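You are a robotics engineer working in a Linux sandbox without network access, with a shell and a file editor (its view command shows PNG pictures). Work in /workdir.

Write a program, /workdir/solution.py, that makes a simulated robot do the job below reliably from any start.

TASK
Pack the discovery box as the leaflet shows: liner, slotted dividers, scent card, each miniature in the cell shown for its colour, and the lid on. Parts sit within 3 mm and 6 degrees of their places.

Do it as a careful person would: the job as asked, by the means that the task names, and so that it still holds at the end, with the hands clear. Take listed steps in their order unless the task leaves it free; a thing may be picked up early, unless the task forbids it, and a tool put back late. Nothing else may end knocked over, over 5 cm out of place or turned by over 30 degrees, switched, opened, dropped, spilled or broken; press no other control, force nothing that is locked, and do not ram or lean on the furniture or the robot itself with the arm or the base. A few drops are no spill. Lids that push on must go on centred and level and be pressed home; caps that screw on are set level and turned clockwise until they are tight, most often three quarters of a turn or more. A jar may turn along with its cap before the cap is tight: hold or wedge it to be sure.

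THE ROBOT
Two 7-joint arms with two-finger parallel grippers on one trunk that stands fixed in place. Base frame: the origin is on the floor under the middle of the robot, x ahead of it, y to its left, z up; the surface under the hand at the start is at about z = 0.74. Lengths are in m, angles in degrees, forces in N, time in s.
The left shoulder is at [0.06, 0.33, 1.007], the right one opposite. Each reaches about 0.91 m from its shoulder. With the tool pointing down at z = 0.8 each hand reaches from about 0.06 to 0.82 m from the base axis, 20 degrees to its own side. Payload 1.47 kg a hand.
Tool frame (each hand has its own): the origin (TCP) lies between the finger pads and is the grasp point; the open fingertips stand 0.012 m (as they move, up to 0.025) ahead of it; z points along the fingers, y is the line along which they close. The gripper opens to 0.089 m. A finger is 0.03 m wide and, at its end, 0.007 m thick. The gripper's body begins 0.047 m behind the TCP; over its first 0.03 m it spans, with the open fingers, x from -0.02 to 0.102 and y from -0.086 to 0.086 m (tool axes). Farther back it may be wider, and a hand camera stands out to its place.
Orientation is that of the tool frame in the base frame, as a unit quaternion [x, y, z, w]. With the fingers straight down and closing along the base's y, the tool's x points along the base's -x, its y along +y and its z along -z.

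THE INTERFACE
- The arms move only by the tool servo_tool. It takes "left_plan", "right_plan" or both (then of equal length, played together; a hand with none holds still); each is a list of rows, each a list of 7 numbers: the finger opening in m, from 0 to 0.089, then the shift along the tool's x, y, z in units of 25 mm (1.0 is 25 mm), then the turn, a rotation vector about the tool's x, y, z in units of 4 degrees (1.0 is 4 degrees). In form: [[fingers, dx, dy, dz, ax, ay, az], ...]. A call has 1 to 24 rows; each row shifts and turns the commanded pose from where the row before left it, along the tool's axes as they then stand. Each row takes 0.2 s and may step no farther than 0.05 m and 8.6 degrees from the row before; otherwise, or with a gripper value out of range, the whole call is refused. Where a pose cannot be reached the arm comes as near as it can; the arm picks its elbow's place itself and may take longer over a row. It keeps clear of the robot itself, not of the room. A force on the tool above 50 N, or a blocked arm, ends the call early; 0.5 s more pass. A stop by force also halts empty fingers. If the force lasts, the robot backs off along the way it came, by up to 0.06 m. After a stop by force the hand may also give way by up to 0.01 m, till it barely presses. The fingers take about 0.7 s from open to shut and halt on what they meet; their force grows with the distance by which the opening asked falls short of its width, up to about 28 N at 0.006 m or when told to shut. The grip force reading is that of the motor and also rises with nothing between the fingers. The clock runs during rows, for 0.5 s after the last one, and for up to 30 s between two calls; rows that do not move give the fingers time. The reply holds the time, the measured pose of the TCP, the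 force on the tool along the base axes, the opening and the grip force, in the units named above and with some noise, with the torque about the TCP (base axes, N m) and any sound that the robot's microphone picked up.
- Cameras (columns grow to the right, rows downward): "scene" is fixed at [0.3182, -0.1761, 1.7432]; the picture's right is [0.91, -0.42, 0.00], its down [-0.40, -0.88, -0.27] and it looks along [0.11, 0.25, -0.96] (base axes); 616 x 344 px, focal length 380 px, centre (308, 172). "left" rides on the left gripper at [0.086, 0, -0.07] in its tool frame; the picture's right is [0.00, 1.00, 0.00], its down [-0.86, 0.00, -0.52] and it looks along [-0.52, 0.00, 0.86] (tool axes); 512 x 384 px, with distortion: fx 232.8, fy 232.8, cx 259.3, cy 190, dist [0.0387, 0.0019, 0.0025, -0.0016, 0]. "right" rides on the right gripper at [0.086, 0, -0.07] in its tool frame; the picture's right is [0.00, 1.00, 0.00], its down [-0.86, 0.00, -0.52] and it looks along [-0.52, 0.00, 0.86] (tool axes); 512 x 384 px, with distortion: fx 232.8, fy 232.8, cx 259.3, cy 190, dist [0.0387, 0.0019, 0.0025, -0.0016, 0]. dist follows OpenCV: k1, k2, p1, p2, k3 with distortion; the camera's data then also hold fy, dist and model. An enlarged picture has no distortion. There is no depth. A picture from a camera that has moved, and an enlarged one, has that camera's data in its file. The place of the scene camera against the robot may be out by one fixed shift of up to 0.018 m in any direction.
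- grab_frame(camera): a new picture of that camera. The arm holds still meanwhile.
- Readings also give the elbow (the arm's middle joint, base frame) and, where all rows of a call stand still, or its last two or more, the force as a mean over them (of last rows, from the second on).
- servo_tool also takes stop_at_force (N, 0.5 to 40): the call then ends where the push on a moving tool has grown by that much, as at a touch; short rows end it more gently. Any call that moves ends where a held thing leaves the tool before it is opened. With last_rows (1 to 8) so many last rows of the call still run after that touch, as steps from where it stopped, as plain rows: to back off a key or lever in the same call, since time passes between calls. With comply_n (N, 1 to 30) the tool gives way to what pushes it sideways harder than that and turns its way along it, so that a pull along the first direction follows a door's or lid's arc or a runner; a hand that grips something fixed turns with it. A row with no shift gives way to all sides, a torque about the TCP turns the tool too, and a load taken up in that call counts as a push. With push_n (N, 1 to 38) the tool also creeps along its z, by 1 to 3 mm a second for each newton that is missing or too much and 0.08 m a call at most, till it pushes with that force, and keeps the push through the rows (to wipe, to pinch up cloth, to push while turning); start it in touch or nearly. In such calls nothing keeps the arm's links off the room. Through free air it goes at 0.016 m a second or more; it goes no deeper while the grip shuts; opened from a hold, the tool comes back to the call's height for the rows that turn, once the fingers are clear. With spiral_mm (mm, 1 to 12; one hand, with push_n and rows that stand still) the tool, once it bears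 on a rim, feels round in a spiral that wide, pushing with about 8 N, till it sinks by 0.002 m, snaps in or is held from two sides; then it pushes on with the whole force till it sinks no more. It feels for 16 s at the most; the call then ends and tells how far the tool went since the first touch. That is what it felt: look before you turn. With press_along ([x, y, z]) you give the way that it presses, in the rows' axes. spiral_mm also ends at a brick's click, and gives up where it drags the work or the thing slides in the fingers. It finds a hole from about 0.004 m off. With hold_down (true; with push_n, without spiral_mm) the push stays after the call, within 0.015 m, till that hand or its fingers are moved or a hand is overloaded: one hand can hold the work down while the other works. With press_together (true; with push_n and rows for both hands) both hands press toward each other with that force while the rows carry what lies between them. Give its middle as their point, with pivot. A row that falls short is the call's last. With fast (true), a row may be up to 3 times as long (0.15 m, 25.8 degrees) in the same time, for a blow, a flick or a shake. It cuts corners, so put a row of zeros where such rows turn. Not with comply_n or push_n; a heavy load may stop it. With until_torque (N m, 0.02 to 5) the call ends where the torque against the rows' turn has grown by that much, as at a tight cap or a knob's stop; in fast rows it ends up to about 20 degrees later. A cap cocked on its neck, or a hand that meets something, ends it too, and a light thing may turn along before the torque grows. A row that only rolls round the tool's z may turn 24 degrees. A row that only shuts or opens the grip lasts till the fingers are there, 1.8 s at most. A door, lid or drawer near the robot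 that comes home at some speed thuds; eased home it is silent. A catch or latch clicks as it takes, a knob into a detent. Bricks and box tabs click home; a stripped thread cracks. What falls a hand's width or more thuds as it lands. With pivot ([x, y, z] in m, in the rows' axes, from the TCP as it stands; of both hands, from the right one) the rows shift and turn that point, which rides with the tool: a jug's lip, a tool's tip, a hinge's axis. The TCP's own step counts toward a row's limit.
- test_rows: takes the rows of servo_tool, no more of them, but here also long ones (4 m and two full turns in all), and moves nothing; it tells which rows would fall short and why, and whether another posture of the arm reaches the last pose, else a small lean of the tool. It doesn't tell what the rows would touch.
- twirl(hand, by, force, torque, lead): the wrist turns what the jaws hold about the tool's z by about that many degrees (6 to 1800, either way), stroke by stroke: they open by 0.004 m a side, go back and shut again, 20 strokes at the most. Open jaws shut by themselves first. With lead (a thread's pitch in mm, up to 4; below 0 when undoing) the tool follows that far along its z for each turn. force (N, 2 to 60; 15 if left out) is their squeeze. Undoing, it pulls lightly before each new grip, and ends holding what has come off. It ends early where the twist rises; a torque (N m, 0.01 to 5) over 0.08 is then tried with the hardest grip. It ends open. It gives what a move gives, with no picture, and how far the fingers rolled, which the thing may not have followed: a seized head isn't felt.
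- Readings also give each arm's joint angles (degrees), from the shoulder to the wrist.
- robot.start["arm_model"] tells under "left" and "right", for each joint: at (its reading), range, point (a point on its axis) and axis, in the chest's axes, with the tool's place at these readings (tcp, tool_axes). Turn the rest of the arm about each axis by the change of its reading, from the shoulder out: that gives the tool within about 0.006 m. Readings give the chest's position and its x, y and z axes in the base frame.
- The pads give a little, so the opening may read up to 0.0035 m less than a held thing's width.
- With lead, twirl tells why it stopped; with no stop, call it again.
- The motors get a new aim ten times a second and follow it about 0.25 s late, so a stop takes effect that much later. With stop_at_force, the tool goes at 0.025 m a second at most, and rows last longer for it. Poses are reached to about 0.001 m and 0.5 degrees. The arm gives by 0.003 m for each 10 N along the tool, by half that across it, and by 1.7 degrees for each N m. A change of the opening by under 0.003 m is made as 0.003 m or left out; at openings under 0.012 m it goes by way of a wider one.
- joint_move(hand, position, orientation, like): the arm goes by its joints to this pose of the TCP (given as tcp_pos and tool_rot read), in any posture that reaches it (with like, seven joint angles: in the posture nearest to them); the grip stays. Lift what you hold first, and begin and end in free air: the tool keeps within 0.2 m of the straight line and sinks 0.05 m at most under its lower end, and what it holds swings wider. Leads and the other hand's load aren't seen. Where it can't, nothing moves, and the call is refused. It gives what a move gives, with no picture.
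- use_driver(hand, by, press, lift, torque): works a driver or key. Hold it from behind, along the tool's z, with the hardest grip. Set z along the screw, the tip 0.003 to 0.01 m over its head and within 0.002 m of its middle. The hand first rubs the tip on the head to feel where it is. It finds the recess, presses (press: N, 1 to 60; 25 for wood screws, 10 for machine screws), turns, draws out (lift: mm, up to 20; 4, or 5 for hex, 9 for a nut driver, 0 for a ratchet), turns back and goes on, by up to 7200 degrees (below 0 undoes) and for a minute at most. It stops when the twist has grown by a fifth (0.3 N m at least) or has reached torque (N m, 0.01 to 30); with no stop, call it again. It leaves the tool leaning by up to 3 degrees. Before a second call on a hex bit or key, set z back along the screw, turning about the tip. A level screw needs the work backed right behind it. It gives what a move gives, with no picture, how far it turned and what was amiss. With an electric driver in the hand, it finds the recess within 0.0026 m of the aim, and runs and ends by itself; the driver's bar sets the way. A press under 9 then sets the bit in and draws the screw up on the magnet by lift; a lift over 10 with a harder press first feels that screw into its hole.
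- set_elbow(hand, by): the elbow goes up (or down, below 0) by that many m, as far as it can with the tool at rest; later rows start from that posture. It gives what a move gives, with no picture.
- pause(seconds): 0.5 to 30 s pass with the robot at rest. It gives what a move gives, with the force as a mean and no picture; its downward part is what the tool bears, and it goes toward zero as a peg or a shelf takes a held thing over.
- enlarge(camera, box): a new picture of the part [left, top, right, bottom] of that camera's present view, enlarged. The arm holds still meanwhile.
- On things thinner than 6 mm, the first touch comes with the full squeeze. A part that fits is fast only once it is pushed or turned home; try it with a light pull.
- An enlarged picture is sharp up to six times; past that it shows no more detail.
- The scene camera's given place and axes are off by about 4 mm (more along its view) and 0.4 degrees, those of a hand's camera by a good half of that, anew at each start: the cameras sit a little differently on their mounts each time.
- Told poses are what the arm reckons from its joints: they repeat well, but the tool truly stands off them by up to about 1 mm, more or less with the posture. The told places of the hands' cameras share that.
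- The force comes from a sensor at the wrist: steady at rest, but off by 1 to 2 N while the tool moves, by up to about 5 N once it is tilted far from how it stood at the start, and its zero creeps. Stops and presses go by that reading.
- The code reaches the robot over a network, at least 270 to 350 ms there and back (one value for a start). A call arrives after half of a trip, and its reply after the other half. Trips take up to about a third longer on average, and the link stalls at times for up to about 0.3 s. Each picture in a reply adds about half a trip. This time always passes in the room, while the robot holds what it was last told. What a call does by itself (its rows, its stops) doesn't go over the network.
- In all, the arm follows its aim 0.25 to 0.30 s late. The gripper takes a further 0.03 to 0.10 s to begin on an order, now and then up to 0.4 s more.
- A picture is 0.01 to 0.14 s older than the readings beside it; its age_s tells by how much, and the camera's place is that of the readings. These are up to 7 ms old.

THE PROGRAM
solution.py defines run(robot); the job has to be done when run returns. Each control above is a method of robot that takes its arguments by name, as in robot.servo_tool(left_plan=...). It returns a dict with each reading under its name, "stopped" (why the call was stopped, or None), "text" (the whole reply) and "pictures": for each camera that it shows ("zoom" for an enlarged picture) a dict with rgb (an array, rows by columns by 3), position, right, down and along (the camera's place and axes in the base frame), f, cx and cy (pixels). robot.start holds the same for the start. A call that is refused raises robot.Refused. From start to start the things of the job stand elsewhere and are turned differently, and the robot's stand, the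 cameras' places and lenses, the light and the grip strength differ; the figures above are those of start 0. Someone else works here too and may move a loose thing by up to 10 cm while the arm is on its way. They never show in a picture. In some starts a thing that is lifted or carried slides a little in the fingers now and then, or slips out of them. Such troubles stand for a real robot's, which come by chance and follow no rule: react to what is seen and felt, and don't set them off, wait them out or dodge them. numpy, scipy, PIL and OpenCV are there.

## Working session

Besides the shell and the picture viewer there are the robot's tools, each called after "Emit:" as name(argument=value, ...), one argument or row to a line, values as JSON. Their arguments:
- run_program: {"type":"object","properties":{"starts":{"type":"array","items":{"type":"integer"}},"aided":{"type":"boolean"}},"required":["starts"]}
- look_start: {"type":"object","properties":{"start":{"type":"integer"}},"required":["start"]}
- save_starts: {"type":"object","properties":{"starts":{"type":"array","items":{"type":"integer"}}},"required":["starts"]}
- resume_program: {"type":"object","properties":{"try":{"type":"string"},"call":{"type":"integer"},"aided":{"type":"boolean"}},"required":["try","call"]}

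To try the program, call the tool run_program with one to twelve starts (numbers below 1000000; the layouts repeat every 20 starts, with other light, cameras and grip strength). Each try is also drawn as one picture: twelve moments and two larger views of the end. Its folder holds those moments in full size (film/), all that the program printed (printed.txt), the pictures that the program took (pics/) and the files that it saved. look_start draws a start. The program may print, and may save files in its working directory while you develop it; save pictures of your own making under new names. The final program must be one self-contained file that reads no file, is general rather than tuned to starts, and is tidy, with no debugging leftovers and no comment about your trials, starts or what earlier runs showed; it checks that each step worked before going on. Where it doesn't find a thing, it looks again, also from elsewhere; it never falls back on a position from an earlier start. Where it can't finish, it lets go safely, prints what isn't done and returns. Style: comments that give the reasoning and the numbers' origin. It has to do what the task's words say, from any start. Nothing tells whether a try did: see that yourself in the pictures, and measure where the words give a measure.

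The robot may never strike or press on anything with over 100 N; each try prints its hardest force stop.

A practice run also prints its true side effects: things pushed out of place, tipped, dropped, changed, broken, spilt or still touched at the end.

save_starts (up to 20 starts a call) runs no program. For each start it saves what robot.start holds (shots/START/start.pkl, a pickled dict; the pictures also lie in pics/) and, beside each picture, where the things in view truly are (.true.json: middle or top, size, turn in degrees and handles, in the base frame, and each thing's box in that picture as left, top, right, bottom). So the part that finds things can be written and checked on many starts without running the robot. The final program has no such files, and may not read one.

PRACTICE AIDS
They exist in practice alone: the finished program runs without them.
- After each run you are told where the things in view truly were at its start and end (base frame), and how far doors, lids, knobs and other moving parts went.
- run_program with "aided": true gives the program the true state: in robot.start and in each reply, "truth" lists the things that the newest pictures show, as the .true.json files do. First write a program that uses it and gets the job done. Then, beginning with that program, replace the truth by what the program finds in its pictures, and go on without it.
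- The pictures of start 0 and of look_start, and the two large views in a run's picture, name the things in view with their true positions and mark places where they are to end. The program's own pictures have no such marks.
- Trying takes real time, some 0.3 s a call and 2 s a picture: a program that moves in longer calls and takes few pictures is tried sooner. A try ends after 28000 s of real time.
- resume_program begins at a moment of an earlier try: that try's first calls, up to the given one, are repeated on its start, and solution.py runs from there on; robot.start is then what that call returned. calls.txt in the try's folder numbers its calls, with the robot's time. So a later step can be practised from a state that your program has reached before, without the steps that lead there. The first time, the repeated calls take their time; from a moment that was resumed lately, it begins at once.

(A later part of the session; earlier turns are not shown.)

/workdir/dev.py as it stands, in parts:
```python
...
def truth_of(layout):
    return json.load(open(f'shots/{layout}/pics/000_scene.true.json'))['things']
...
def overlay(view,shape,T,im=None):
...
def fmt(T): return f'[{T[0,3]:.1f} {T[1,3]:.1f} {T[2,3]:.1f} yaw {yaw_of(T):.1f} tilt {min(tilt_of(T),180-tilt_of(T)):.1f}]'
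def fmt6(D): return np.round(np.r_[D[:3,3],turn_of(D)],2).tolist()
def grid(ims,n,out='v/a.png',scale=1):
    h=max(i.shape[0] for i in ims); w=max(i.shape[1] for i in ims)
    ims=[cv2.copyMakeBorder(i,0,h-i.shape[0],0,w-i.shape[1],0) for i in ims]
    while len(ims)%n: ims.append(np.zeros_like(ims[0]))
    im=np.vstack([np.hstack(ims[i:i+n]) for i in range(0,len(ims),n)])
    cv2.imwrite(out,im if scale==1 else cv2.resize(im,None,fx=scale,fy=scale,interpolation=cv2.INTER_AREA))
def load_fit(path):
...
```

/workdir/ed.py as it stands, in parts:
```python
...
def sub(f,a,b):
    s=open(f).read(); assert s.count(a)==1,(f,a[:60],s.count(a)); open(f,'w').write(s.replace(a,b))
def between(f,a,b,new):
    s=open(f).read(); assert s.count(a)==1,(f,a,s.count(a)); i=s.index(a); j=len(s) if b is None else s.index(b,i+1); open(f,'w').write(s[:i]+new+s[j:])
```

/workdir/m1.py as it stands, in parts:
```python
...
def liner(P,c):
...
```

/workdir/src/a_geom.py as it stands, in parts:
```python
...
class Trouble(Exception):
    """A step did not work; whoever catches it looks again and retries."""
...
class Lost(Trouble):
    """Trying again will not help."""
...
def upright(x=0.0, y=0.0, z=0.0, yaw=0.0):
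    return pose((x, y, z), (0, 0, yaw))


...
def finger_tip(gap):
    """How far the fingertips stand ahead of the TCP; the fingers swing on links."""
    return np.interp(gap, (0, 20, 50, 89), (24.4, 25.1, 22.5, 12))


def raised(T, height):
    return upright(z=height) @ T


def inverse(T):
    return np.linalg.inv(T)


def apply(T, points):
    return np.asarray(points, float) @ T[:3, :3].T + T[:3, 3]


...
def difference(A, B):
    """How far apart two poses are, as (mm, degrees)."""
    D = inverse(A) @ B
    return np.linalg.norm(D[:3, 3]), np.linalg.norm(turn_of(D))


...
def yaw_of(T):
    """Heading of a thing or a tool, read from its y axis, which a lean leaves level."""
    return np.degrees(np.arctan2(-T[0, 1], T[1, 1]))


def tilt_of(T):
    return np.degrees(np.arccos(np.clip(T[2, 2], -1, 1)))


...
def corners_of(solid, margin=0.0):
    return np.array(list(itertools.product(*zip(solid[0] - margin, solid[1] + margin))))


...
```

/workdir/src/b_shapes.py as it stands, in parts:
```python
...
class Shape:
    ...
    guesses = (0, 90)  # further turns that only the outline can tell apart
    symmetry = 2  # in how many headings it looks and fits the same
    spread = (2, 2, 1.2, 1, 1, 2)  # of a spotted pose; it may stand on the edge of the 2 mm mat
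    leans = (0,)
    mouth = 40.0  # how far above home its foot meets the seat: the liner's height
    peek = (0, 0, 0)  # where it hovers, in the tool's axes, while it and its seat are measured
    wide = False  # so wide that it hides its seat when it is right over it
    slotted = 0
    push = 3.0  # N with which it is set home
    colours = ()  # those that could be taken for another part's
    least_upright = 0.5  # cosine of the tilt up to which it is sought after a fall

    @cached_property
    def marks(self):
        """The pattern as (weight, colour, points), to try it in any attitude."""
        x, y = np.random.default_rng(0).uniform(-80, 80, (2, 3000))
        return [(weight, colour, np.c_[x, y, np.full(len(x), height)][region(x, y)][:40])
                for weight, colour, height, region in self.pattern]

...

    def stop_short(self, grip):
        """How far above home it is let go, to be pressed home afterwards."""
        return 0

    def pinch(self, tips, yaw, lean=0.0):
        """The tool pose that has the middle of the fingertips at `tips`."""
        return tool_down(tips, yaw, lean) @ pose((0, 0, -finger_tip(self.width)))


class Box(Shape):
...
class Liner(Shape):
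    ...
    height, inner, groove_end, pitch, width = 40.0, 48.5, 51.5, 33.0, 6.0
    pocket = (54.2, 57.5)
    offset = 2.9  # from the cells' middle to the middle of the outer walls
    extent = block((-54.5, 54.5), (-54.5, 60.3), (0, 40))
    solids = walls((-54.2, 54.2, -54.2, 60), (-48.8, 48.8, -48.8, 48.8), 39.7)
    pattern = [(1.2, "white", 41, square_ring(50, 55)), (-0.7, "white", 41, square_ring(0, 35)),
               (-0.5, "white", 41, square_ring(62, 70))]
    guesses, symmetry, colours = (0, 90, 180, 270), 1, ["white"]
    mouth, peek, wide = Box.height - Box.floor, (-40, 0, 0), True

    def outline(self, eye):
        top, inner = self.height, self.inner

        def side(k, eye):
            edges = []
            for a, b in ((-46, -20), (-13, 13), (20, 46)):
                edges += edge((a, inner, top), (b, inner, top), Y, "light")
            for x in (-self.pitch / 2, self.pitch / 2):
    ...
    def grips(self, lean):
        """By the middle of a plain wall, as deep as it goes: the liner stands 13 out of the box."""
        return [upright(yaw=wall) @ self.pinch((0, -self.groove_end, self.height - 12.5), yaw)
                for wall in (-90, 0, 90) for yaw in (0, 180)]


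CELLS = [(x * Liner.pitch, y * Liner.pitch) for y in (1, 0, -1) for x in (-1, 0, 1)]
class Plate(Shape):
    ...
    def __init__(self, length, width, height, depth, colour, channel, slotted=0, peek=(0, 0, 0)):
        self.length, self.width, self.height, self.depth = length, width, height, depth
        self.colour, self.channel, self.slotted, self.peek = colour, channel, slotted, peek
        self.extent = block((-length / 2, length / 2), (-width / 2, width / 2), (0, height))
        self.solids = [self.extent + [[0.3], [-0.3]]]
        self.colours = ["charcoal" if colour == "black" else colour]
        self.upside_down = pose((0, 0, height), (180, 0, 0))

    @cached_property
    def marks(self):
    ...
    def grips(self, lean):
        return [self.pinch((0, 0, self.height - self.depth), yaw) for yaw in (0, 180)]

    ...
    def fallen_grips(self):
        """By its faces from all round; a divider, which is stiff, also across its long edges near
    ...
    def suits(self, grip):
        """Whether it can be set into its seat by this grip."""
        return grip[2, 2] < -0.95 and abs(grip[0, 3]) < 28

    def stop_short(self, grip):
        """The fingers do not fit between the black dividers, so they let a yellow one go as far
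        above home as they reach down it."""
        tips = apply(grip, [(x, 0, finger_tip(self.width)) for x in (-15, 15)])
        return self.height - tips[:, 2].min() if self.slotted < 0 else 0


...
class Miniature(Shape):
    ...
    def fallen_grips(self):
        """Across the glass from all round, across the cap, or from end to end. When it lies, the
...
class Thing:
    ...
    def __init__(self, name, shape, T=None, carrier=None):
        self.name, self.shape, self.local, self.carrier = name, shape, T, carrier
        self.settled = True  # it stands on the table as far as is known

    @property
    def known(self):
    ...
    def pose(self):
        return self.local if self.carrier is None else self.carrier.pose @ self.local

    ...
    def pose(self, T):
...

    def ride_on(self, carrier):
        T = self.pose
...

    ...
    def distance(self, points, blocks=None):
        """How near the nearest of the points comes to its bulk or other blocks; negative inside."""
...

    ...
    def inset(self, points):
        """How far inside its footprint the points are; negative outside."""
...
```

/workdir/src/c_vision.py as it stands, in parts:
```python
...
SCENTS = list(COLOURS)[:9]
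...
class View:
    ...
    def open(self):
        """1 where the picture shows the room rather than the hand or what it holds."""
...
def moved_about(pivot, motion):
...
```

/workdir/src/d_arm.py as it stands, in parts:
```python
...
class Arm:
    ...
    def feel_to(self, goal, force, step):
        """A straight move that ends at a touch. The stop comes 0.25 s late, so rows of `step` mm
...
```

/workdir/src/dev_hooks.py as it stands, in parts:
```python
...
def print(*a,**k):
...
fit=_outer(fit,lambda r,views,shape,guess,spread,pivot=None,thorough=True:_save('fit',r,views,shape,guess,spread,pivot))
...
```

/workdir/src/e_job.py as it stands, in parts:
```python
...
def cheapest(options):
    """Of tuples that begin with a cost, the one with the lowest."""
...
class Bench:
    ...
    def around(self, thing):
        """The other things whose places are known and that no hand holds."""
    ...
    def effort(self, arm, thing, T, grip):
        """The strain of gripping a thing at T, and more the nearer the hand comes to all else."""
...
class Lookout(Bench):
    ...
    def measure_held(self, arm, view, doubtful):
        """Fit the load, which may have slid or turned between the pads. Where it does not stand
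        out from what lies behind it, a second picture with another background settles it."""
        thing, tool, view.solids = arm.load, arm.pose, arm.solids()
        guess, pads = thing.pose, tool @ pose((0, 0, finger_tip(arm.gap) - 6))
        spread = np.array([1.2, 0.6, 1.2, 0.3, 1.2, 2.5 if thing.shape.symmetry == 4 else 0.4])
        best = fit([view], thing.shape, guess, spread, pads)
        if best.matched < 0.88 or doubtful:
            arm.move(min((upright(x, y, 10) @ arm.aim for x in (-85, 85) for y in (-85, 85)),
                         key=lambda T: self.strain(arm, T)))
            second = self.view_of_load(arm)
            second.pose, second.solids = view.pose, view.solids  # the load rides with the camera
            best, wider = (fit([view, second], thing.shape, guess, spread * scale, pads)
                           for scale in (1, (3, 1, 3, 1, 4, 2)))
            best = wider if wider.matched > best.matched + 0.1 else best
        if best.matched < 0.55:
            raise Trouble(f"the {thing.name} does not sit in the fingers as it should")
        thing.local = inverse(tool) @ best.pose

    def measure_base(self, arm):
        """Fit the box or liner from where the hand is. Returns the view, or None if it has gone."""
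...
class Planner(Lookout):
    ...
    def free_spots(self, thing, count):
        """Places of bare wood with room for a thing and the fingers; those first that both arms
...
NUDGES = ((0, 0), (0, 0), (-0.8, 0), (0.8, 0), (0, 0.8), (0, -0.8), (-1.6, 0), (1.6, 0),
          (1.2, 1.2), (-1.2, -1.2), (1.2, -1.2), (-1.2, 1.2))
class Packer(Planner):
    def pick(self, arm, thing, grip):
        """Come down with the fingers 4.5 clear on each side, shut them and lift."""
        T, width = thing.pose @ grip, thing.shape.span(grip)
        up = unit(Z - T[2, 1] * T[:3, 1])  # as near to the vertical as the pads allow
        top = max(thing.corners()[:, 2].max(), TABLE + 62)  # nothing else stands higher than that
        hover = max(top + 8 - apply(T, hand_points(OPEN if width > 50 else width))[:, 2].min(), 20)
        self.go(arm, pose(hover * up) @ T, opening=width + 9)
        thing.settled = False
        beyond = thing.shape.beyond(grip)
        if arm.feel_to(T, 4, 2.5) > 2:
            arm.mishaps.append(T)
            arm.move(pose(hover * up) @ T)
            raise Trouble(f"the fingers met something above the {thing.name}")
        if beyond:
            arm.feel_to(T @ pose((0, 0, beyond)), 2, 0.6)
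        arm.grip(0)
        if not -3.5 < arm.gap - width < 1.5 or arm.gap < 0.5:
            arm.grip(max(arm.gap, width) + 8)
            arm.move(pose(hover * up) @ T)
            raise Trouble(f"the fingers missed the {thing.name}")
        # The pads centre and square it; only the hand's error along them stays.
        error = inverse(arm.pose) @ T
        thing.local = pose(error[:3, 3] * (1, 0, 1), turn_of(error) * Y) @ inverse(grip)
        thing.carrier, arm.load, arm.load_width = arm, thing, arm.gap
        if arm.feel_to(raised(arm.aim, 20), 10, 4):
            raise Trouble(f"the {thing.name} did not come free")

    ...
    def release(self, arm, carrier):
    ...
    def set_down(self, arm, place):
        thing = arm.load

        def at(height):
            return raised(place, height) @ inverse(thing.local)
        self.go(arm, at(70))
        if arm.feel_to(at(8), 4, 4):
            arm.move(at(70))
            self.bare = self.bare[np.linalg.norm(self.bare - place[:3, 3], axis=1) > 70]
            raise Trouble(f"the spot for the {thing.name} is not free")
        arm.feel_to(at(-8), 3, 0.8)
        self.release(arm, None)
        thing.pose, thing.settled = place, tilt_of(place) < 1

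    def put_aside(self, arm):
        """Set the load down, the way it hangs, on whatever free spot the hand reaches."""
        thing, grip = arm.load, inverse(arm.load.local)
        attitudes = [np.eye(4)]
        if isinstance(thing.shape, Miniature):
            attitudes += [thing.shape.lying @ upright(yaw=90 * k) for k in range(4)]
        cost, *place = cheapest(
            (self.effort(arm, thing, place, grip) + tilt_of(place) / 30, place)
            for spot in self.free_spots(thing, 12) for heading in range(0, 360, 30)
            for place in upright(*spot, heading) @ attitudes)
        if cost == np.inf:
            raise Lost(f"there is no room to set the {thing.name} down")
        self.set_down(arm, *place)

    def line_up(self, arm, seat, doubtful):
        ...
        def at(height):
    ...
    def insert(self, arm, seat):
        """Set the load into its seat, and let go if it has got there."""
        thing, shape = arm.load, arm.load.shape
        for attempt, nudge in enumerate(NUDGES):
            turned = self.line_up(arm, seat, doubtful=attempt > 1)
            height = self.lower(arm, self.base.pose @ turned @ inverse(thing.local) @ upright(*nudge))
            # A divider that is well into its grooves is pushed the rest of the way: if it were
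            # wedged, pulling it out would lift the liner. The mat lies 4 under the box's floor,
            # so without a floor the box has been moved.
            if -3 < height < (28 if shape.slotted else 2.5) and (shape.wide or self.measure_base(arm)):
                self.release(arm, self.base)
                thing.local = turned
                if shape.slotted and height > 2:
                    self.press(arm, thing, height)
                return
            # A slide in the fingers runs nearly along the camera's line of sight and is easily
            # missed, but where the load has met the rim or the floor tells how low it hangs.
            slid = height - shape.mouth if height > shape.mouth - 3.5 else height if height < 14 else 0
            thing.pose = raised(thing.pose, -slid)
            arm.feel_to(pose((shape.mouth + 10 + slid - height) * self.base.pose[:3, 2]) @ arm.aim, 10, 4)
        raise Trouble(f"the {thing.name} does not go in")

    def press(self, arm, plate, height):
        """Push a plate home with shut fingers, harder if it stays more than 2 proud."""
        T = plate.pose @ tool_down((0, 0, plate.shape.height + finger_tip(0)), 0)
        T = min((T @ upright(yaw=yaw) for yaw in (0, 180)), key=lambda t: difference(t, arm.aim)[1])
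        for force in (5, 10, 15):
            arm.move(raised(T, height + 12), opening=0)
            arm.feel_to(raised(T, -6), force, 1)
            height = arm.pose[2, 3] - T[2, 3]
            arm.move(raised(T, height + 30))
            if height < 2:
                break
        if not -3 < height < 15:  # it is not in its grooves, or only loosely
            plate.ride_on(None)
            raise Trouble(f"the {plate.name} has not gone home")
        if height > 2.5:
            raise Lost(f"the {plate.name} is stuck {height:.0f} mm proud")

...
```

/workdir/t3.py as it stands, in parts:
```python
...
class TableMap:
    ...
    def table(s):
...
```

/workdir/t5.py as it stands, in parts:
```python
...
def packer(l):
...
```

```bash
cd /workdir && sed -n 260,480p src/c_vision.py
```

```text
    best = refine(views, shape, search_grid(views, shape, guess, pivot, spread), guess, spread, pivot)
    # A rim has two edges, and a side may have caught on the wrong one: shake it loose.
    for shake in np.vstack([np.diag(spread), -np.diag(spread)]) * 2:
        if thorough and best.matched < 0.95:
            other = refine(views, shape, moved_about(pivot, shake) @ best.pose, guess, spread, pivot)
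            best = other if other.merit > best.merit + 0.02 else best
    return best


def fit_turned(views, shape, guesses, spread, pivot=None):
    """The best fit from several guesses."""
    rough = max((fit(views, shape, guess, spread, pivot, thorough=False) for guess in guesses),
                key=lambda result: result.merit)
    return fit(views, shape, rough.pose, spread, pivot)


def fit_mount(views, shape, guess):
    """The offset of the camera that took the views of a thing on the table or the mat, and the
    thing's place; None if they disagree. Each view alone puts the thing off by that offset,
    turned as the camera was."""
    alone = [fit([view], shape, guess, (3, 3, 3, 1, 1, 1.5)) for view in views]
    good = [(view, result.pose) for view, result in zip(views, alone) if result.matched > 0.8]
    if len(good) < 4:
        return None
    # Least squares for the place and the offset; each equation is divided by its sigma.
    rows = [np.hstack([np.eye(3), -view.pose[:3, :3]]) for view, _ in good]
    rows = np.vstack(rows + [np.eye(6)[3:] / 3.5, np.eye(6)[2:3] / 0.7])
    values = np.concatenate([T[:3, 3] for _, T in good] + [np.zeros(3), [(TABLE + 1) / 0.7]])
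    solution = np.linalg.lstsq(rows, values, rcond=None)[0]
    if np.abs(rows @ solution - values)[:-4].max() > 2:
        return None
    return pose(solution[3:]), upright(*solution[:3], yaw_of(good[0][1]))


def colour_blobs(views, colour, points):
    """For a solid grid of points 3 apart, how well the views agree on a small blob of a colour."""
    shares, seen = [], 0
    flat = points.reshape(len(points), -1, 3)
    for view in views:
        open_ = view.sample(view.open, flat)
        shares.append(open_ * view.sample(likeness(view.hsv, colour), flat) + 0.3 * (1 - open_))
        seen += open_
    hull = (np.prod(shares, 0) ** (2 / len(views)) * (seen > 1.5)).reshape(points.shape[:3])
    return ndimage.gaussian_filter(hull, 2.5) - 1.5 * ndimage.gaussian_filter(hull, 8)


def cap_shows(views, colour, T):
    """From 0 to 1, how well the two best views show a colour where the cap of a miniature at T
    would be; glare or the card may spoil a third."""
    points = apply(T, [list(itertools.product((-3, 3), (-3, 3), (48, 54)))])
    shares = [view.sample(likeness(view.hsv, colour, True), points).mean() for view in views]
    return sum(sorted(shares)[-2:]) / 2


class Patch:
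    """The colours that a view shows round a point, at 2 mm a pixel."""
    grid = np.dstack(np.meshgrid(*2 * [np.arange(-40, 41)]))

    def __init__(self, view, point, colour):
        self.toward = unit(view.eye - point)
        right = unit(np.cross(self.toward, view.pose[:3, 1]))
        self.axes = np.column_stack([right, np.cross(self.toward, right)]) / 2
        points = point + self.grid @ (4 * self.axes.T)
        self.open = view.sample(view.open, points)
        self.layers = [self.open * view.sample(likeness(view.hsv, c, True), points)
                       for c in (colour, "white")]

    def scores(self, shape, R, shifts):
        """How well the shape, turned by R and with its middle so shifted, explains the patch."""
        masks = np.zeros((3, 49, 49), np.float32)  # its colour, white, and all of it
        toward = self.toward @ R
        faces = sorted(shape.faces, key=lambda face: face[2].mean(0) @ toward)
        for layer, normal, corners in faces:
            # Glass that is seen at a flat angle mirrors the table instead of showing the core.
            weight = 1 if normal is None else np.clip((normal @ toward - 0.3) / 0.4, 0, 1)
            pixels = 16 * (24 + (corners - shape.middle * Z) @ R.T @ self.axes)
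            hull = cv2.convexHull(pixels.astype(np.int32))
            for k, mask in enumerate(masks):
                if weight or k == 2:
                    cv2.fillConvexPoly(mask, hull, float(k == 2 or weight * (k == layer)), shift=4)
        halo = cv2.dilate(masks[2], np.ones((7, 7))) - masks[2]
        score = (cv2.filter2D(self.layers[0], -1, masks[0] - 0.5 * halo)
                 + cv2.filter2D(self.layers[1], -1, 1.5 * masks[1])
                 - cv2.filter2D(self.open, -1, 0.35 * (masks[0] + 1.5 * masks[1])))
        return ndimage.map_coordinates(score, (40 + shifts @ self.axes).T[::-1], order=1)


def fit_fallen(views, shape, point):
    """Fit a miniature in any attitude within 30 of a point. Its colours, tried in all attitudes
    about 15 degrees apart, give the likeliest poses; its edges decide between them."""
    patches = [Patch(view, point, shape.colour) for view in views]
    shifts = np.array(list(itertools.product(np.arange(-30, 31, 3.0), repeat=3)))
    shifts = shifts[shifts[:, 2] + point[2] > TABLE + shape.half - 3]
    found = []
    for tilt, roll in itertools.product((0, 20, 40, 60, 75, 90, 105, 125, 150, 180), (0, 30, 60)):
        for heading in np.linspace(0, 360, int(24 * np.sin(np.radians(tilt))) + 1, endpoint=False):
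            T = upright(yaw=heading) @ pose(turn=(0, tilt, 0)) @ upright(yaw=roll)
            score = sum(patch.scores(shape, T[:3, :3], shifts) for patch in patches)
            level = tilt == 0 or (tilt, roll) == (90, 0)
            found.append((-score.max() * (1.1 if level else 1),
                          pose(point + shifts[score.argmax()]) @ T @ upright(z=-shape.middle)))
    # From above, its colours hardly tell how a standing one is turned.
    standing = [found[0][1] @ upright(yaw=turn) for turn in shape.guesses]
    fits = [fit_turned(views, shape, standing, (2, 2, 2, 1.5, 1.5, 5), found[0][1] @ upright(z=45))]
    fits += [fit(views, shape, T, (1.5, 1.5, 1.5, 5, 5, 8), T @ upright(z=25), thorough=rank < 3)
             for rank, (_, T) in enumerate(sorted(found, key=lambda option: option[0])[:8])]
    best = max(fits[1:], key=lambda result: result.merit)
    best = fit(views, shape, best.pose, (1, 1, 1, 3, 3, 4), best.pose @ upright(z=25))
    return best if best.merit > fits[0].merit + 0.05 else fits[0]



class ColourSpace:
    """A solid grid that tells how well the views agree on a colour at each point: up to 0.4 for
    it and down to -0.6 against it. A view has no say where the `things` hide the point, and none
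    in favour where the colour may be theirs or lie beyond what is `on_table`."""

    def __init__(self, views, middle, radius, cell, things, on_table):
        self.views, self.cell, self.things, self.layers = views, cell, things, {}
        self.low = np.r_[middle[:2] - radius, TABLE - 2.5 * cell]
        axes = map(np.arange, self.low, (*middle[:2] + radius, TABLE + 110), 3 * [cell])
        self.points = np.stack(np.meshgrid(*axes, indexing="ij"), -1)
        self.solids = [solid for thing in things for solid in thing.solids()]
        flat = self.points.reshape(-1, 3)
        self.clear = [~hidden(flat, view.eye, self.solids) for view in views]
        self.plain = [on_table(view.eye + (flat - view.eye) * (TABLE - view.eye[2])
                               / (flat[:, 2:] - view.eye[2])) for view in views]
        self.free = (flat[:, 2] > TABLE - cell) & on_table(flat)
        for T, (low, high) in self.solids:
            local = apply(inverse(T), flat)
            self.free &= np.maximum(low - local, local - high).max(1) > -1.5

    def layer(self, colour):
        if colour not in self.layers:
            alike = [(thing.pose, solid + [[-1], [1]]) for thing in self.things
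                     if colour in thing.shape.colours for solid in thing.shape.bulk]
            rows, total = self.points.reshape(len(self.points), -1, 3), 0
            for view, clear, plain in zip(self.views, self.clear, self.plain):
                shown, telling, like = (view.sample(image, rows).ravel() for image in (
                    view.open, view.unhidden(alike), likeness(view.hsv, colour, colour != "white")))
                total += clear * shown * np.minimum(like - 0.6, 0.4 * plain * telling)
            self.layers[colour] = np.where(self.free, total / len(self.views), -0.6)
        return self.layers[colour]

    def agreement(self, colour, points):
        """The mean over the last axis of an array of points."""
        cells = np.moveaxis(((points - self.low) / self.cell + 0.5).astype(int), -1, 0)
        return self.layer(colour)[np.ravel_multi_index(cells, self.points.shape[:3], "clip")].mean(-1)

    def search(self, shape, apart):
        """The likeliest poses of a shape that lie `apart`, the best first. Random attitudes are
        hung on points of its first colour; the best then climb by ever smaller random steps."""
        def rate(R, places):
            score = sum(weight * self.agreement(colour, (marks - middle) @ R.transpose(0, 2, 1) + places[:, None])
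                        for weight, colour, marks in shape.marks)
            return np.where(R[:, 2, 2] < shape.least_upright, -1, score)
        chance, middle = np.random.default_rng(0), shape.extent.mean(0)
        _, colour, marks = shape.marks[0]
        odds = np.maximum(self.layer(colour), 1e-3) ** 2
        R = Rotation.from_quat(chance.normal(size=(60000, 4))).as_matrix()
        places = (chance.choice(self.points.reshape(-1, 3), len(R), p=odds / odds.sum())
                  - np.einsum("nij,nj->ni", R, chance.choice(marks, len(R)) - middle))
        best = np.argsort(-rate(R, places))[:200]
        for step in np.geomspace(10, 1, 25):
            steps = chance.normal(0, step, (200 * 40, 6)) * (chance.random((200 * 40, 6)) < 0.5)
            steps[::40] = 0
            R = np.repeat(R[best], 40, 0) @ Rotation.from_rotvec(np.radians(steps[:, 3:])).as_matrix()
            places = np.repeat(places[best], 40, 0) + steps[:, :3]
            scores = rate(R, places)
            best = scores.reshape(200, 40).argmax(1) + 40 * np.arange(200)
        chosen = []
        for k in best[np.argsort(-scores[best])]:
            if all(np.linalg.norm(places[k] - places[j]) > apart for j in chosen):
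                chosen.append(k)
        return [pose(places[k], turn_of(R[k])) @ pose(-middle) for k in chosen]


def fit_loose(space, shape, seeds):
    """Fit a shape in any attitude, from where its colours put it and from the seeds: places where
    it may well stand although little of its colour would show. Other things have such edges too,
    so the colour counts toward the merit."""
    views, middle, (_, colour, marks) = space.views, pose(shape.extent.mean(0)), shape.marks[0]
    starts = [*seeds, *space.search(shape, 5)[:8]]
    twins = [thing for thing in space.things if thing.shape is shape]
    for view in views:
        view.solids = view.solids + space.solids

    def attempt(T, spread, thorough):
        result = fit(views, shape, T, spread, T @ middle, thorough)
        points = apply(result.pose, marks)
        expected = any(is_near(result.pose, seed, 10, 10) for seed in seeds)
        result.merit += 0.6 * max(space.agreement(colour, points), 0.2 if expected else -1)
        if any(np.median([twin.distance(point) for point in points]) < 3 for twin in twins):
            result.merit = 0
        return result
    best = max((attempt(T @ upright(yaw=turn), (3.5, 2, 2, 5, 2, 2), False)
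                for T in starts for turn in shape.guesses), key=lambda result: result.merit)
    return max(best, attempt(best.pose, (1.5, 1, 1, 3, 1, 1), True), key=lambda result: result.merit)


def slots_show(views, shape, T):
    """How clearly the slots show in a divider at T: above zero if they are where they belong,
    below if they are in its other half."""
    total = 0
    for view, half in itertools.product(views, (-1, 1)):
        heights = shape.height / 2 + half * shape.slotted * np.arange(3, 15.0)
        lines = apply(T, [[(x + dx, 0, z) for dx in np.arange(-4, 4.1, 1)]
                          for x in (-Liner.pitch / 2, Liner.pitch / 2) for z in heights])
        rgb = view.sample(view.image, lines)
        sides = (rgb[:, :1] + rgb[:, -1:]) / 2
        contrast = (np.linalg.norm(rgb[:, 3:6] - sides, axis=2).max(1)
                    - np.linalg.norm(rgb[:, 0] - sides[:, 0], axis=1))
        shown = view.inside(view.project(lines[:, 4]), 8) & ~hidden(lines[:, 4], view.eye, view.solids)
        facing = abs(unit(view.eye - T[:3, 3]) @ T[:3, 1])
        total += half * facing * np.mean(shown * np.clip(contrast / 10 - 1, -0.5, 1))
    return total
```

```bash
cd /workdir && cat > t31.py <<'E'
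from dev import *
ims=[]
for f in ('027_start615/fits/010','027_start615/fits/016','027_start615/fits/036','027_start615/fits/048','027_start602/fits/009','027_start602/fits/014','027_start602/fits/020'):
    d=load_fit(f'runs/{f}_Liner.pkl'); pv=d['pivot']; g=d['guess']
    best=None
    for z,rx,ry in itertools.product((0,6),(-10,-5,0,5,10),(-6,0,6)):
        T=moved_about(pv,np.array([0,0,z,rx,ry,0.]))@g
        r=fit(d['views'],d['shape'],T,(2,0.6,3,3,3,1),pv)
        if best is None or r.matched*r.count>best.matched*best.count: best=r
    print(f,f'{best.matched:.2f} {best.count:.0f}',fmt6(inverse(pv)@best.pose@inverse(g)@pv),'abs',fmt6(inverse(pv)@best.pose@pose((0,0,40))),fmt(best.pose))
    ims+= [overlay(v,d['shape'],best.pose) for v in d['views']]
grid(ims[:4]+ims[8:10],2,'/tmp/a.png')
E
python3 t31.py
```

```text
027_start615/fits/010 0.86 114 [0.18, 0.14, 5.71, -5.01, -1.45, -0.0] abs [0.63, -51.67, 4.46, 174.98, -0.0, 2.21] [494.1 -133.1 802.5 yaw -21.6 tilt 5.7]
027_start615/fits/016 1.00 99 [2.36, 0.15, -7.29, -3.18, -1.53, -1.28] abs [0.45, -51.94, 5.15, 176.41, 0.32, 2.11] [493.6 -134.0 817.2 yaw -19.8 tilt 3.4]
027_start615/fits/036 1.00 94 [2.56, 0.98, -0.5, 1.15, -0.98, -0.69] abs [1.86, -51.59, 2.2, -179.63, -1.55, -5.43] [497.8 -137.8 811.4 yaw -15.9 tilt 1.8]
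027_start615/fits/048 1.00 59 [-0.48, 1.54, 0.56, 11.79, 0.25, 0.75] abs [1.45, -49.99, -7.88, -167.66, -0.92, -3.49] [499.6 -131.1 820.5 yaw -15.5 tilt 12.3]
027_start602/fits/009 1.00 112 [-0.22, -0.11, 6.08, 5.1, 1.23, 0.02] abs [-0.61, 51.72, 4.66, 0.02, -178.72, -7.96] [649.5 104.6 801.1 yaw 133.2 tilt 6.4]
027_start602/fits/014 1.00 69 [0.27, 0.85, -0.82, 0.37, -0.48, -0.08] abs [0.18, 52.39, -7.36, 0.12, 179.65, 0.58] [646.1 99.1 812.0 yaw 133.4 tilt 0.5]
027_start602/fits/020 1.00 81 [0.64, 0.13, -0.24, 0.73, -0.05, 0.18] abs [-0.18, 52.26, -3.02, -0.12, -179.89, -1.39] [646.6 99.4 811.7 yaw 133.3 tilt 0.4]
```

```bash
cd /workdir && head -20 runs/027_start602/log.txt | cut -c1-150; cat t5.py; sed -n 60,90p dev.py
```

```text
overview  c4
   spot Leaflet  0.90 [816.0 96.0 740.0 yaw -88.0 tilt 0.0]
   spot Lid  0.77 [500.0 100.0 740.0 yaw 88.0 tilt 0.0]
   spot Box  0.94 [672.0 70.0 740.0 yaw 44.0 tilt 0.0]
   spot Rack  1.14 [448.0 294.0 740.0 yaw -92.0 tilt 0.0]
   spot Liner  1.03 [680.0 296.0 740.0 yaw 88.0 tilt 0.0]
   spot Miniature red 0.95 [884.0 -166.0 740.0 yaw -0.0 tilt 0.0]
   spot Miniature orange 0.96 [402.0 -238.0 740.0 yaw -0.0 tilt 0.0]
   spot Miniature yellow 0.82 [460.0 -4.0 740.0 yaw -0.0 tilt 0.0]
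   spot Miniature green 0.67 [678.0 -342.0 740.0 yaw -0.0 tilt 0.0]
   spot Miniature teal 0.69 [456.0 -142.0 740.0 yaw -0.0 tilt 0.0]
   spot Miniature blue 0.92 [574.0 -360.0 740.0 yaw -0.0 tilt 0.0]
   spot Miniature purple 0.74 [646.0 -136.0 740.0 yaw -0.0 tilt 0.0]
   spot Miniature pink 0.75 [402.0 -122.0 740.0 yaw -0.0 tilt 0.0]
   spot Miniature white 0.97 [562.0 -266.0 740.0 yaw -0.0 tilt 0.0]
read_leaflet c17
   fit001 Leaflet m=1.00 n=106 [811.7 95.1 743.7 yaw -88.5 tilt 0.1] d=[1.02, -5.2, 2.56, -0.12, 0.08, -0.52] 
calibrate right c19 j=[28, 32, 9, 110, -133, 48, 148] [665.5 -10.4 884.2 yaw -177.7 tilt 75.0]
locate lid  c19
   spot Lid  1.00 [498.5 96.5 740.0 yaw 86.0 tilt 0.0]
from dev import *
class Rb:
    def __init__(s,l): s.start=pickle.load(open(f'shots/{l}/start.pkl','rb'))
def packer(l):
    P=Packer(Rb(l)); vs=[]
    for i,f in enumerate(sorted(f for f in glob.glob(f'sv/{l}/*.png') if '/000_' not in f)):
        p=load_pic(f)
        if i!=3: vs.append(View(p,solids=hand_solids(p),wood=wood_in(p['rgb'])))
    P.overview=lambda shift=0: vs
    P.missing=P.survey()
    return P
def one(l):
    t0=time.time(); P=packer(l); t1=time.time(); tr={t['name']:t for t in truth_of(l)[::-1]}; bad=P.missing
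    for t,n in [(P.box,'discovery box'),(P.liner,'grooved liner')]+[(m,m.name) for m in P.miniatures.values()]:
        c=1000*np.array(tr[n]['centre'])
        if t.local is None or np.linalg.norm(t.pose[:2,3]-c[:2])>9: bad.append(t.name)
        t.pose=upright(c[0],c[1],740,tr[n]['yaw'])
    seats = [upright(yaw=yaw) @ upright(0, -Liner.offset, Box.floor) for yaw in (0, 180)]
    seats.sort(key=lambda seat: min(P.strain(P.left, P.box.pose @ seat @ upright(0, 56) @ grip) for grip in CARD.grips(0)))
    def pl(t,s):
        try:
            a,g,p=P.plan(t,s); return f'{a.side[0]}{180-tilt_of(t.pose@g):.0f}:{P.effort(a,t,t.pose,g):.1f}'+('' if p is None else f'>({p[0,3]:.0f},{p[1,3]:.0f},{tilt_of(p):.0f})')
        except Trouble: return 'XX'
    out=[pl(P.liner,seats[0])]; P.liner.pose=P.box.pose@seats[0]; P.base=P.liner; h=16.5
    for t,seat in zip(P.plates,(upright(0,h),upright(0,-h),upright(h,0,0,90),upright(-h,0,0,90),upright(0,55.85))): out.append(pl(t,seat)); t.carrier=P.liner; t.local=seat
    out.append('|')
    for c,cell in zip(SCENTS,CELLS): out.append(pl(P.miniatures[c],upright(*cell)))
    out+=['|',pl(P.lid,upright(0,2.9,26.3)),'| lying']
    t2=time.time(); rng=np.random.default_rng(l)
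    for c in SCENTS[:2]:
        m=P.miniatures[c]; m.pose=upright(*m.pose[:3,3],rng.uniform(0,360))@m.shape.lying; out.append(pl(m,upright()))
    return ' '.join([str(l),str(bad),*out,f'{t1-t0:.0f}s {t2-t1:.0f}s {time.time()-t2:.0f}s'])
if __name__=='__main__':
    import multiprocessing as mp
    for r in mp.Pool(os.cpu_count()).imap(one,range(20)): print(r,flush=True)
    for n,(T,c) in d['things'].items():
        if c: by[n].ride_on(by[c])
    p.base=p.liner; d['wide']=load_views(d['wide']); d['close']=load_views(d['close'])
    return p,by[d['name']],d
```

View /workdir/runs/027_start602/film.png

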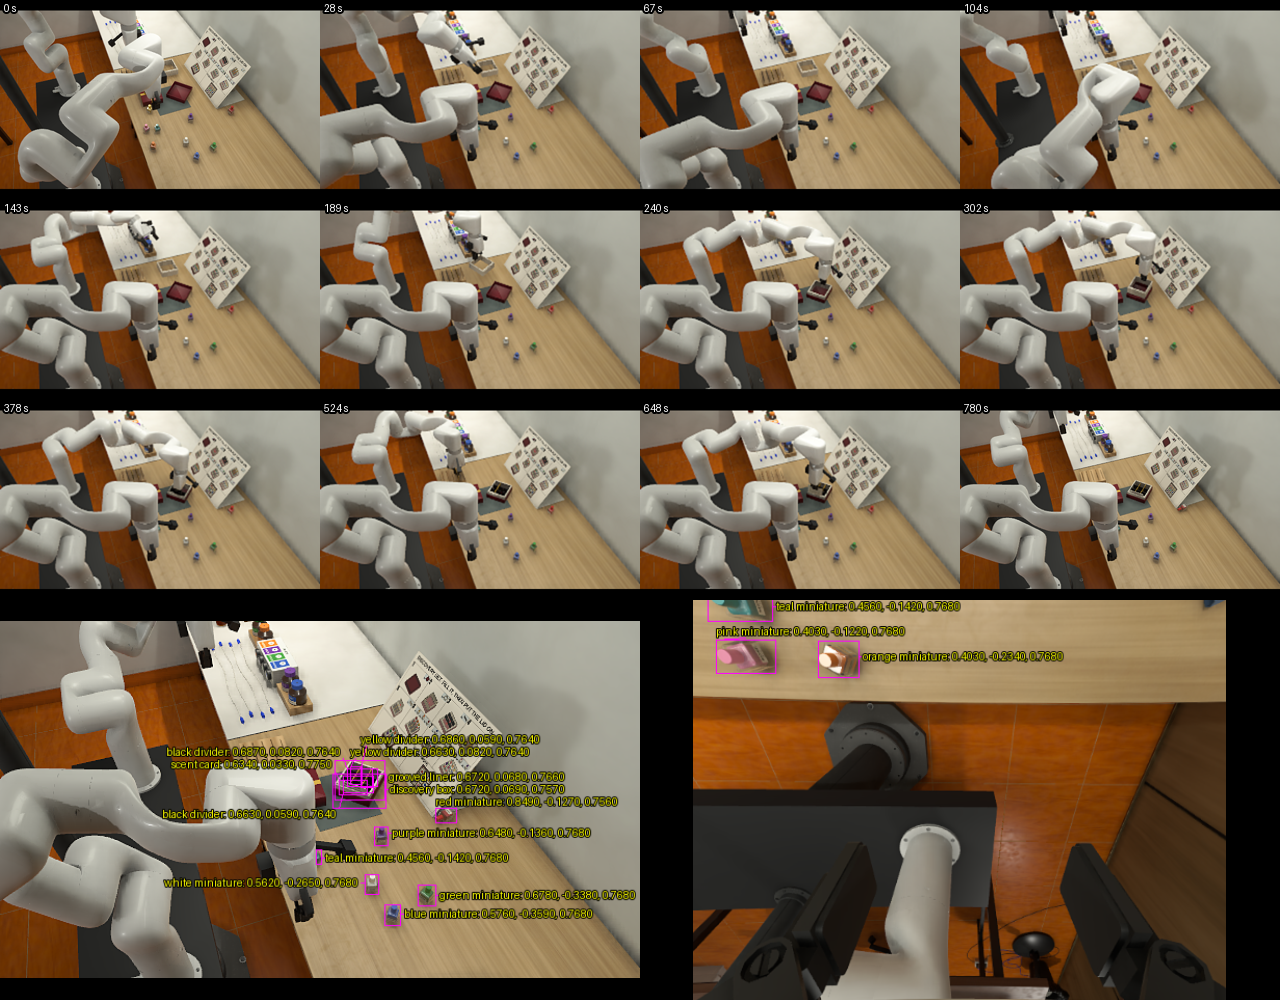

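```bash
cd /workdir && cat > e1.py <<'E'
from ed import *
sub(S,'''    push = 3.0  # N with which it is set home
''','''    push = 3.0  # N with which it is set home
    loose = 0  # up to what height above home it may be let go, to be pressed home afterwards
''')
sub(S,'''    def stop_short(self, grip):
        """How far above home it is let go, to be pressed home afterwards."""
        return 0
''','''    def reach_down(self, grip):
        """How far below its top the fingertips are."""
        return self.height - apply(grip, [(x, 0, finger_tip(self.width)) for x in (-15, 15)])[:, 2].min()

    def suits(self, grip):
        """Whether it can be set into its seat by this grip."""
        return True

    def stop_short(self, grip):
        """How far above home the fingers have to let go of it."""
        return 0
''')
sub(S,'''    mouth, peek, wide = Box.height - Box.floor, (-40, 0, 0), True
''','''    mouth, peek, wide, loose = Box.height - Box.floor, (-40, 0, 0), True, 9
''')
sub(S,'''        """By the middle of a plain wall, as deep as it goes: the liner stands 13 out of the box."""
        return [upright(yaw=wall) @ self.pinch((0, -self.groove_end, self.height - 12.5), yaw)
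                for wall in (-90, 0, 90) for yaw in (0, 180)]
''','''        """By the middle of a plain wall, deep enough to hold it level even if it slides."""
        return [upright(yaw=wall) @ self.pinch((0, -self.groove_end, self.height - 18), yaw)
                for wall in (-90, 0, 90) for yaw in (0, 180)]

    def suits(self, grip):
        """On less than 4 of the pads, its weight tips it."""
        return self.reach_down(grip) > 9

    def stop_short(self, grip):
        """The outer finger stays 1 over the box's rim."""
        return max(self.reach_down(grip) - (self.height - self.mouth - 1), 0)
''')
sub(S,'''        self.upside_down = pose((0, 0, height), (180, 0, 0))
''','''        self.upside_down = pose((0, 0, height), (180, 0, 0))
        self.loose = 28 if slotted else 0  # then a divider is 12 into its grooves
''')
sub(S,'''        """Whether it can be set into its seat by this grip."""
        return grip[2, 2] < -0.95 and abs(grip[0, 3]) < 28
''','''        return grip[2, 2] < -0.95 and abs(grip[0, 3]) < 28
''')
sub(S,'''        """The fingers do not fit between the black dividers, so they let a yellow one go as far
        above home as they reach down it."""
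        tips = apply(grip, [(x, 0, finger_tip(self.width)) for x in (-15, 15)])
        return self.height - tips[:, 2].min() if self.slotted < 0 else 0
''','''        """The fingers that hold a yellow divider do not fit between the black ones."""
        return self.reach_down(grip) if self.slotted < 0 else 0
''')
sub(S,'''        self.settled = True  # it stands on the table as far as is known
''','''        self.settled = True  # it stands on the table as far as is known
        self.taken_from = None
''')
sub(J,'''        thing.settled = False
        beyond''','''        thing.settled, thing.taken_from = False, thing.pose
        beyond''')
sub(J,'''        if best.matched < 0.55:
            raise Trouble(f"the {thing.name} does not sit in the fingers as it should")
        thing.local = inverse(tool) @ best.pose
''','''        if best.matched > 0.55:
            thing.local = inverse(tool) @ best.pose
        if best.matched <= 0.55 or not thing.shape.suits(inverse(thing.local)):
            raise Trouble(f"the {thing.name} does not sit in the fingers as it should")
''')
sub(J,'''        if arm.feel_to(at(8), 4, 4):
''','''        if arm.feel_to(at(16), 4, 4):  # it may hang lower than is known, but not by that much
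''')
sub(J,'''        arm.feel_to(at(-8), 3, 0.8)
''','''        arm.feel_to(at(-8), 3, 1)
''')
sub(J,'''        """Set the load down, the way it hangs, on whatever free spot the hand reaches."""''',
'''        """Set the load down, the way it hangs, on whatever free spot the hand reaches, or else
        where it came from."""''')
sub(J,'''        cost, *place = cheapest(
            (self.effort(arm, thing, place, grip) + tilt_of(place) / 30, place)
            for spot in self.free_spots(thing, 12) for heading in range(0, 360, 30)
            for place in upright(*spot, heading) @ attitudes)
        if cost == np.inf:
            raise Lost(f"there is no room to set the {thing.name} down")
        self.set_down(arm, *place)
''','''        places = [(self.effort(arm, thing, place, grip) + tilt_of(place) / 30, place)
                  for spot in self.free_spots(thing, 12) for heading in range(0, 360, 30)
                  for place in upright(*spot, heading) @ attitudes]
        self.set_down(arm, cheapest(places + [(20, thing.taken_from)])[1])
''')
sub(J,'''        for attempt, nudge in enumerate(NUDGES):
''','''        for attempt, nudge in enumerate(NUDGES[:6] if shape.wide else NUDGES):
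''')
sub(J,'''            # A divider that is well into its grooves is pushed the rest of the way: if it were
            # wedged, pulling it out would lift the liner. The mat lies 4 under the box's floor,
            # so without a floor the box has been moved.
            if -3 < height < (28 if shape.slotted else 2.5) and (shape.wide or self.measure_base(arm)):
                self.release(arm, self.base)
                thing.local = turned
                if shape.slotted and height > 2:
''','''            # What is well in is pushed the rest of the way: if it were wedged, pulling it out
            # would lift its seat. The mat lies 4 under the box's floor, so without a floor the
            # box has been moved.
            if -3 < height < max(shape.loose, 2.5) and (shape.wide or self.measure_base(arm)):
                self.release(arm, self.base)
                thing.local = turned
                if shape.loose and height > 2:
''')
between(J,'    def press(self','        for force in (5, 10, 15):','''    def press(self, arm, thing, height):
        """Push a thing home with shut fingers, harder if it stays more than 2 proud."""
        grip = min(thing.shape.grips(0), key=lambda grip: sum(difference(thing.pose @ grip, arm.aim)))
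        T = raised(thing.pose @ grip, thing.shape.reach_down(grip))
''')
sub(J,'''        if not -3 < height < 15:  # it is not in its grooves, or only loosely
            plate.ride_on(None)
            raise Trouble(f"the {plate.name} has not gone home")
        if height > 2.5:
            raise Lost(f"the {plate.name} is stuck {height:.0f} mm proud")''','''        if not -3 < height < 15:  # it is not in its seat, or only loosely
            thing.ride_on(None)
            raise Trouble(f"the {thing.name} has not gone home")
        if height > 2.5:
            raise Lost(f"the {thing.name} is stuck {height:.0f} mm proud")''')
E
cat ed.py; python3 e1.py && grep -n "def press" -A22 src/e_job.py; cat slide.py; cat drop3.py
```

```text
V='src/c_vision.py'; S='src/b_shapes.py'; J='src/e_job.py'; A='src/d_arm.py'; G='src/a_geom.py'; H='src/dev_hooks.py'
def sub(f,a,b):
    s=open(f).read(); assert s.count(a)==1,(f,a[:60],s.count(a)); open(f,'w').write(s.replace(a,b))
def between(f,a,b,new):
    s=open(f).read(); assert s.count(a)==1,(f,a,s.count(a)); i=s.index(a); j=len(s) if b is None else s.index(b,i+1); open(f,'w').write(s[:i]+new+s[j:])
706:    def press(self, arm, thing, height):
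707-        """Push a thing home with shut fingers, harder if it stays more than 2 proud."""
708-        grip = min(thing.shape.grips(0), key=lambda grip: sum(difference(thing.pose @ grip, arm.aim)))
709-        T = raised(thing.pose @ grip, thing.shape.reach_down(grip))
710-        for force in (5, 10, 15):
711-            arm.move(raised(T, height + 12), opening=0)
712-            arm.feel_to(raised(T, -6), force, 1)
713-            height = arm.pose[2, 3] - T[2, 3]
714-            arm.move(raised(T, height + 30))
715-            if height < 2:
716-                break
717-        if not -3 < height < 15:  # it is not in its seat, or only loosely
718-            thing.ride_on(None)
719-            raise Trouble(f"the {thing.name} has not gone home")
720-        if height > 2.5:
721-            raise Lost(f"the {thing.name} is stuck {height:.0f} mm proud")
722-
723-    def is_seated(self, shape, T, seat):
724-        """Whether T is within 2.5 mm and 5 degrees of a seat, one way round or another."""
725-        return any(is_near(T, self.base.pose @ seat @ upright(yaw=turn), 2.5, 5)
726-                   for turn in range(0, 360, 360 // shape.symmetry))
727-
728-    def fetch(self, thing, seat):


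# ======================= practice: grip too high, which is the same as a slide
_S={}
_pick=Packer.pick
def pick(self,arm,thing,grip):
    rng=_S.setdefault('rng',np.random.default_rng(int(abs(self.box.pose[0,3])*1000)))
    if rng.random()<(0.25 if isinstance(thing.shape,Miniature) else 0.5):
        d=rng.uniform(3,6); _log(f'SLIDE {thing.name} {d:.1f}'); thing.pose=raised(thing.pose,d)
    return _pick(self,arm,thing,grip)
Packer.pick=pick


# ======================= practice: drop things on purpose
def _drop(self,arm,seat,rng,frac=None):
    th=arm.load
    cost,turned=self.best_seat(arm,th.shape,inverse(th.local),seat)
    foot=self.base.pose@turned; goal=raised(foot,TABLE+72-foot[2,3])@inverse(th.local)
    for o in self.arms:
        if o is not arm: self.park(o)
    poses=[]; start=arm.aim; roll=arm.joints[6]
    for g in [raised(T,max(CARRY-T[2,3],0)) for T in (arm.aim,goal)]+[goal@pose(th.shape.peek)]:
        more,roll=arm.path(start,g,roll,30); poses+=more; start=g
    k=int(rng.integers(1,len(poses))); k0=k; n=len(poses)
    w=arm.gap; arm.load=None
    try:
        if k>20: arm.play(poses[:k-20]); poses=poses[k-20:]; k=20
        rows=[]; before=arm.aim
        for i,T in enumerate(poses[:k+3]):
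            st=inverse(before)@T; rows.append([float(v) for v in (0 if i<k else (w+14)/1000,*st[:3,3]/25,*turn_of(st)/4)]); before=T
        arm.reading=arm.robot.servo_tool(**{arm.side+'_plan':rows}); arm.aim=arm.pose; arm.grip(w+14); arm.move(raised(arm.aim,20)); arm.grip(0)
    finally: arm.load=th
    _log(f'DROP {th.name} at {fmt(arm.pose)} k={k0}/{n}')
    arm.check_load()

_D={'done':set()}
def _state(self,name,thing,seat):
    pickle.dump(dict(name=thing.name,seat=seat,call=_CALL[0],last=thing.pose,base=self.base.name,table=(self.table.pose,self.table.shape.extent),bare=self.bare,mounts=[a.mount_error for a in self.arms],things={t.name:(t.pose,getattr(t.carrier,'name',None)) for t in self.things if t.known},start=self.left.robot.start),open(name,'wb'))
_insert=Packer.insert
def insert(self,arm,seat):
    th=arm.load; rng=_D.setdefault('rng',np.random.default_rng(int(abs(self.box.pose[0,3])*1000)))
    if th.name not in _D['done']:
        _D['done'].add(th.name)
        if rng.random()<ODDS.get(type(th.shape).__name__ if th.shape is not CARD else 'Card',0):
            try: _drop(self,arm,seat,rng)
            finally: _state(self,f'state{_CALL[0]}.pkl',th,seat)
    return _insert(self,arm,seat)
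Packer.insert=insert
_pack=Packer.pack
def pack(self,thing,seat):
    if isinstance(thing.shape,Miniature) and 'Miniature' not in ODDS: return
    if thing.shape is CARD:
        try: return _pack(self,thing,seat)
        except Lost as e: print('card given up',e); return
    return _pack(self,thing,seat)
Packer.pack=pack
_cc=Packer.check_cells
Packer.check_cells=lambda self,c:_cc(self,c) if 'Miniature' in ODDS else None
_ef=Packer.examine_fallen
def examine_fallen(self,thing,*a):
    r=_ef(self,thing,*a)
    _log('   TRUE',[(t['centre'],t['yaw'],t['tilt']) for t in _TRUTH[0] or [] if t['name'].split()[-2:]==thing.name.split()[-2:] or (thing.name in('lid','liner') and thing.name in t['name'])])
    return r
Packer.examine_fallen=examine_fallen
ODDS=dict(Plate=0.8,Card=0.6,Liner=0.5,Lid=1)
```

```bash
cd /workdir && cat > t32.py <<'E'
from t5 import *
def setup(l):
    P=packer(l); tr={t['name']:t for t in truth_of(l)[::-1]}
    for t,n in [(P.box,'discovery box')]+[(m,m.name) for m in P.miniatures.values()]:
        c=1000*np.array(tr[n]['centre']); t.pose=upright(c[0],c[1],740,tr[n]['yaw'])
    P.liner.pose=P.box.pose@upright(0,-2.9,3.5); P.base=P.liner; h=16.5
    for t,seat in zip(P.plates,(upright(0,h),upright(0,-h),upright(h,0,0,90),upright(-h,0,0,90),upright(0,55.85))): t.carrier=P.liner; t.local=seat
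    return P
def one(l):
    P=setup(l); rng=np.random.default_rng(l); out=[]
    for c,cell in zip(SCENTS,CELLS):
        m=P.miniatures[c]; home=m.pose; n=0
        while n<8:
            t=np.clip(rng.uniform(-0.6,1.3),0,1); p=home[:3,3]*(1-t)+t*np.r_[P.box.pose[:2,3],740]+np.r_[rng.normal(0,35,2),0]
            m.pose=upright(*p,rng.uniform(0,360))@m.shape.lying
            pts=np.vstack([apply(m.pose,corners_of(b)) for b in m.shape.bulk]+[m.middle])
            if min(o.distance(pts) for o in P.around(m))<0 or P.box.inset(m.middle)>0 or P.table.inset(m.middle)<5: continue
            n+=1
            cost=min(P.effort(a,m,m.pose,g) for a in P.arms for g in m.shape.fallen_grips())
            out.append((l,c,cost,m.middle,yaw_of(m.pose),P.leaflet.inset(m.middle),P.box.inset(m.middle),m.pose))
        m.carrier=P.liner; m.local=upright(*cell)
    return out
if __name__=='__main__':
    import multiprocessing as mp
    res=sum(mp.Pool(2).map(one,range(20)),[]); pickle.dump(res,open('/tmp/mc.pkl','wb'))
    c=np.array([r[2] for r in res]); print(len(c),'inf',np.mean(c==np.inf),'>20',np.mean(c>20),'>8',np.mean(c>8),'>4',np.mean(c>4))
    for r in res:
        if r[2]>12: print(r[0],r[1],f'{r[2]:.0f}',r[3].round(),f'{r[4]:.0f} leaf {r[5]:.0f} box {r[6]:.0f}')
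E
time python3 t32.py
```

```text
1440 inf 0.013194444444444444 >20 0.015277777777777777 >8 0.025694444444444443 >4 0.04027777777777778
0 orange 17 [714.  74. 754.] -49 leaf -41 box -4
1 green inf [643. -18. 754.] -143 leaf -12 box -54
1 teal 13 [492. 144. 754.] -138 leaf -168 box -17
2 red inf [ 867. -123.  754.] 54 leaf -14 box -215
2 red inf [ 877. -150.  754.] -81 leaf -42 box -242
2 red inf [ 904. -101.  754.] -110 leaf 6 box -224
3 blue inf [827. -16. 754.] -35 leaf 41 box -125
4 blue inf [ 862. -319.  754.] -16 leaf -88 box -328
4 blue inf [ 784. -162.  754.] -110 leaf 16 box -221
5 green inf [778. 171. 754.] 59 leaf 11 box -140
6 teal inf [ 896. -167.  754.] -124 leaf -115 box -240
6 teal inf [866. -92. 754.] -63 leaf -38 box -210
6 teal inf [ 940. -152.  754.] 108 leaf -103 box -284
7 red 15 [405.   5. 754.] -4 leaf -336 box -6
8 orange inf [ 708. -110.  754.] 49 leaf -17 box -106
9 green 15 [740.  84. 754.] -19 leaf -49 box -45
9 green inf [779. 159. 754.] 144 leaf -1 box -129
9 green 15 [764. 121. 754.] -75 leaf -21 box -89
9 green 28 [762.  94. 754.] -91 leaf -26 box -64
9 teal 30 [521. -92. 754.] -177 leaf -291 box -89
10 blue 40 [ 754. -141.  754.] 52 leaf -64 box -188
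13 pink inf [ 715. -201.  754.] 35 leaf 5 box -191
15 white inf [ 736. -316.  754.] 33 leaf -35 box -194
17 orange inf [733.  95. 754.] -146 leaf -14 box -143
17 pink inf [805.  -1. 754.] -12 leaf 61 box -199
18 red 20 [ 632. -212.  754.] -95 leaf -46 box -280
18 blue inf [ 664. -150.  754.] 58 leaf -18 box -249
19 green inf [696. -50. 754.] 59 leaf -6 box -278
real	2m30.741s
user	4m17.573s
sys	0m17.374s
```

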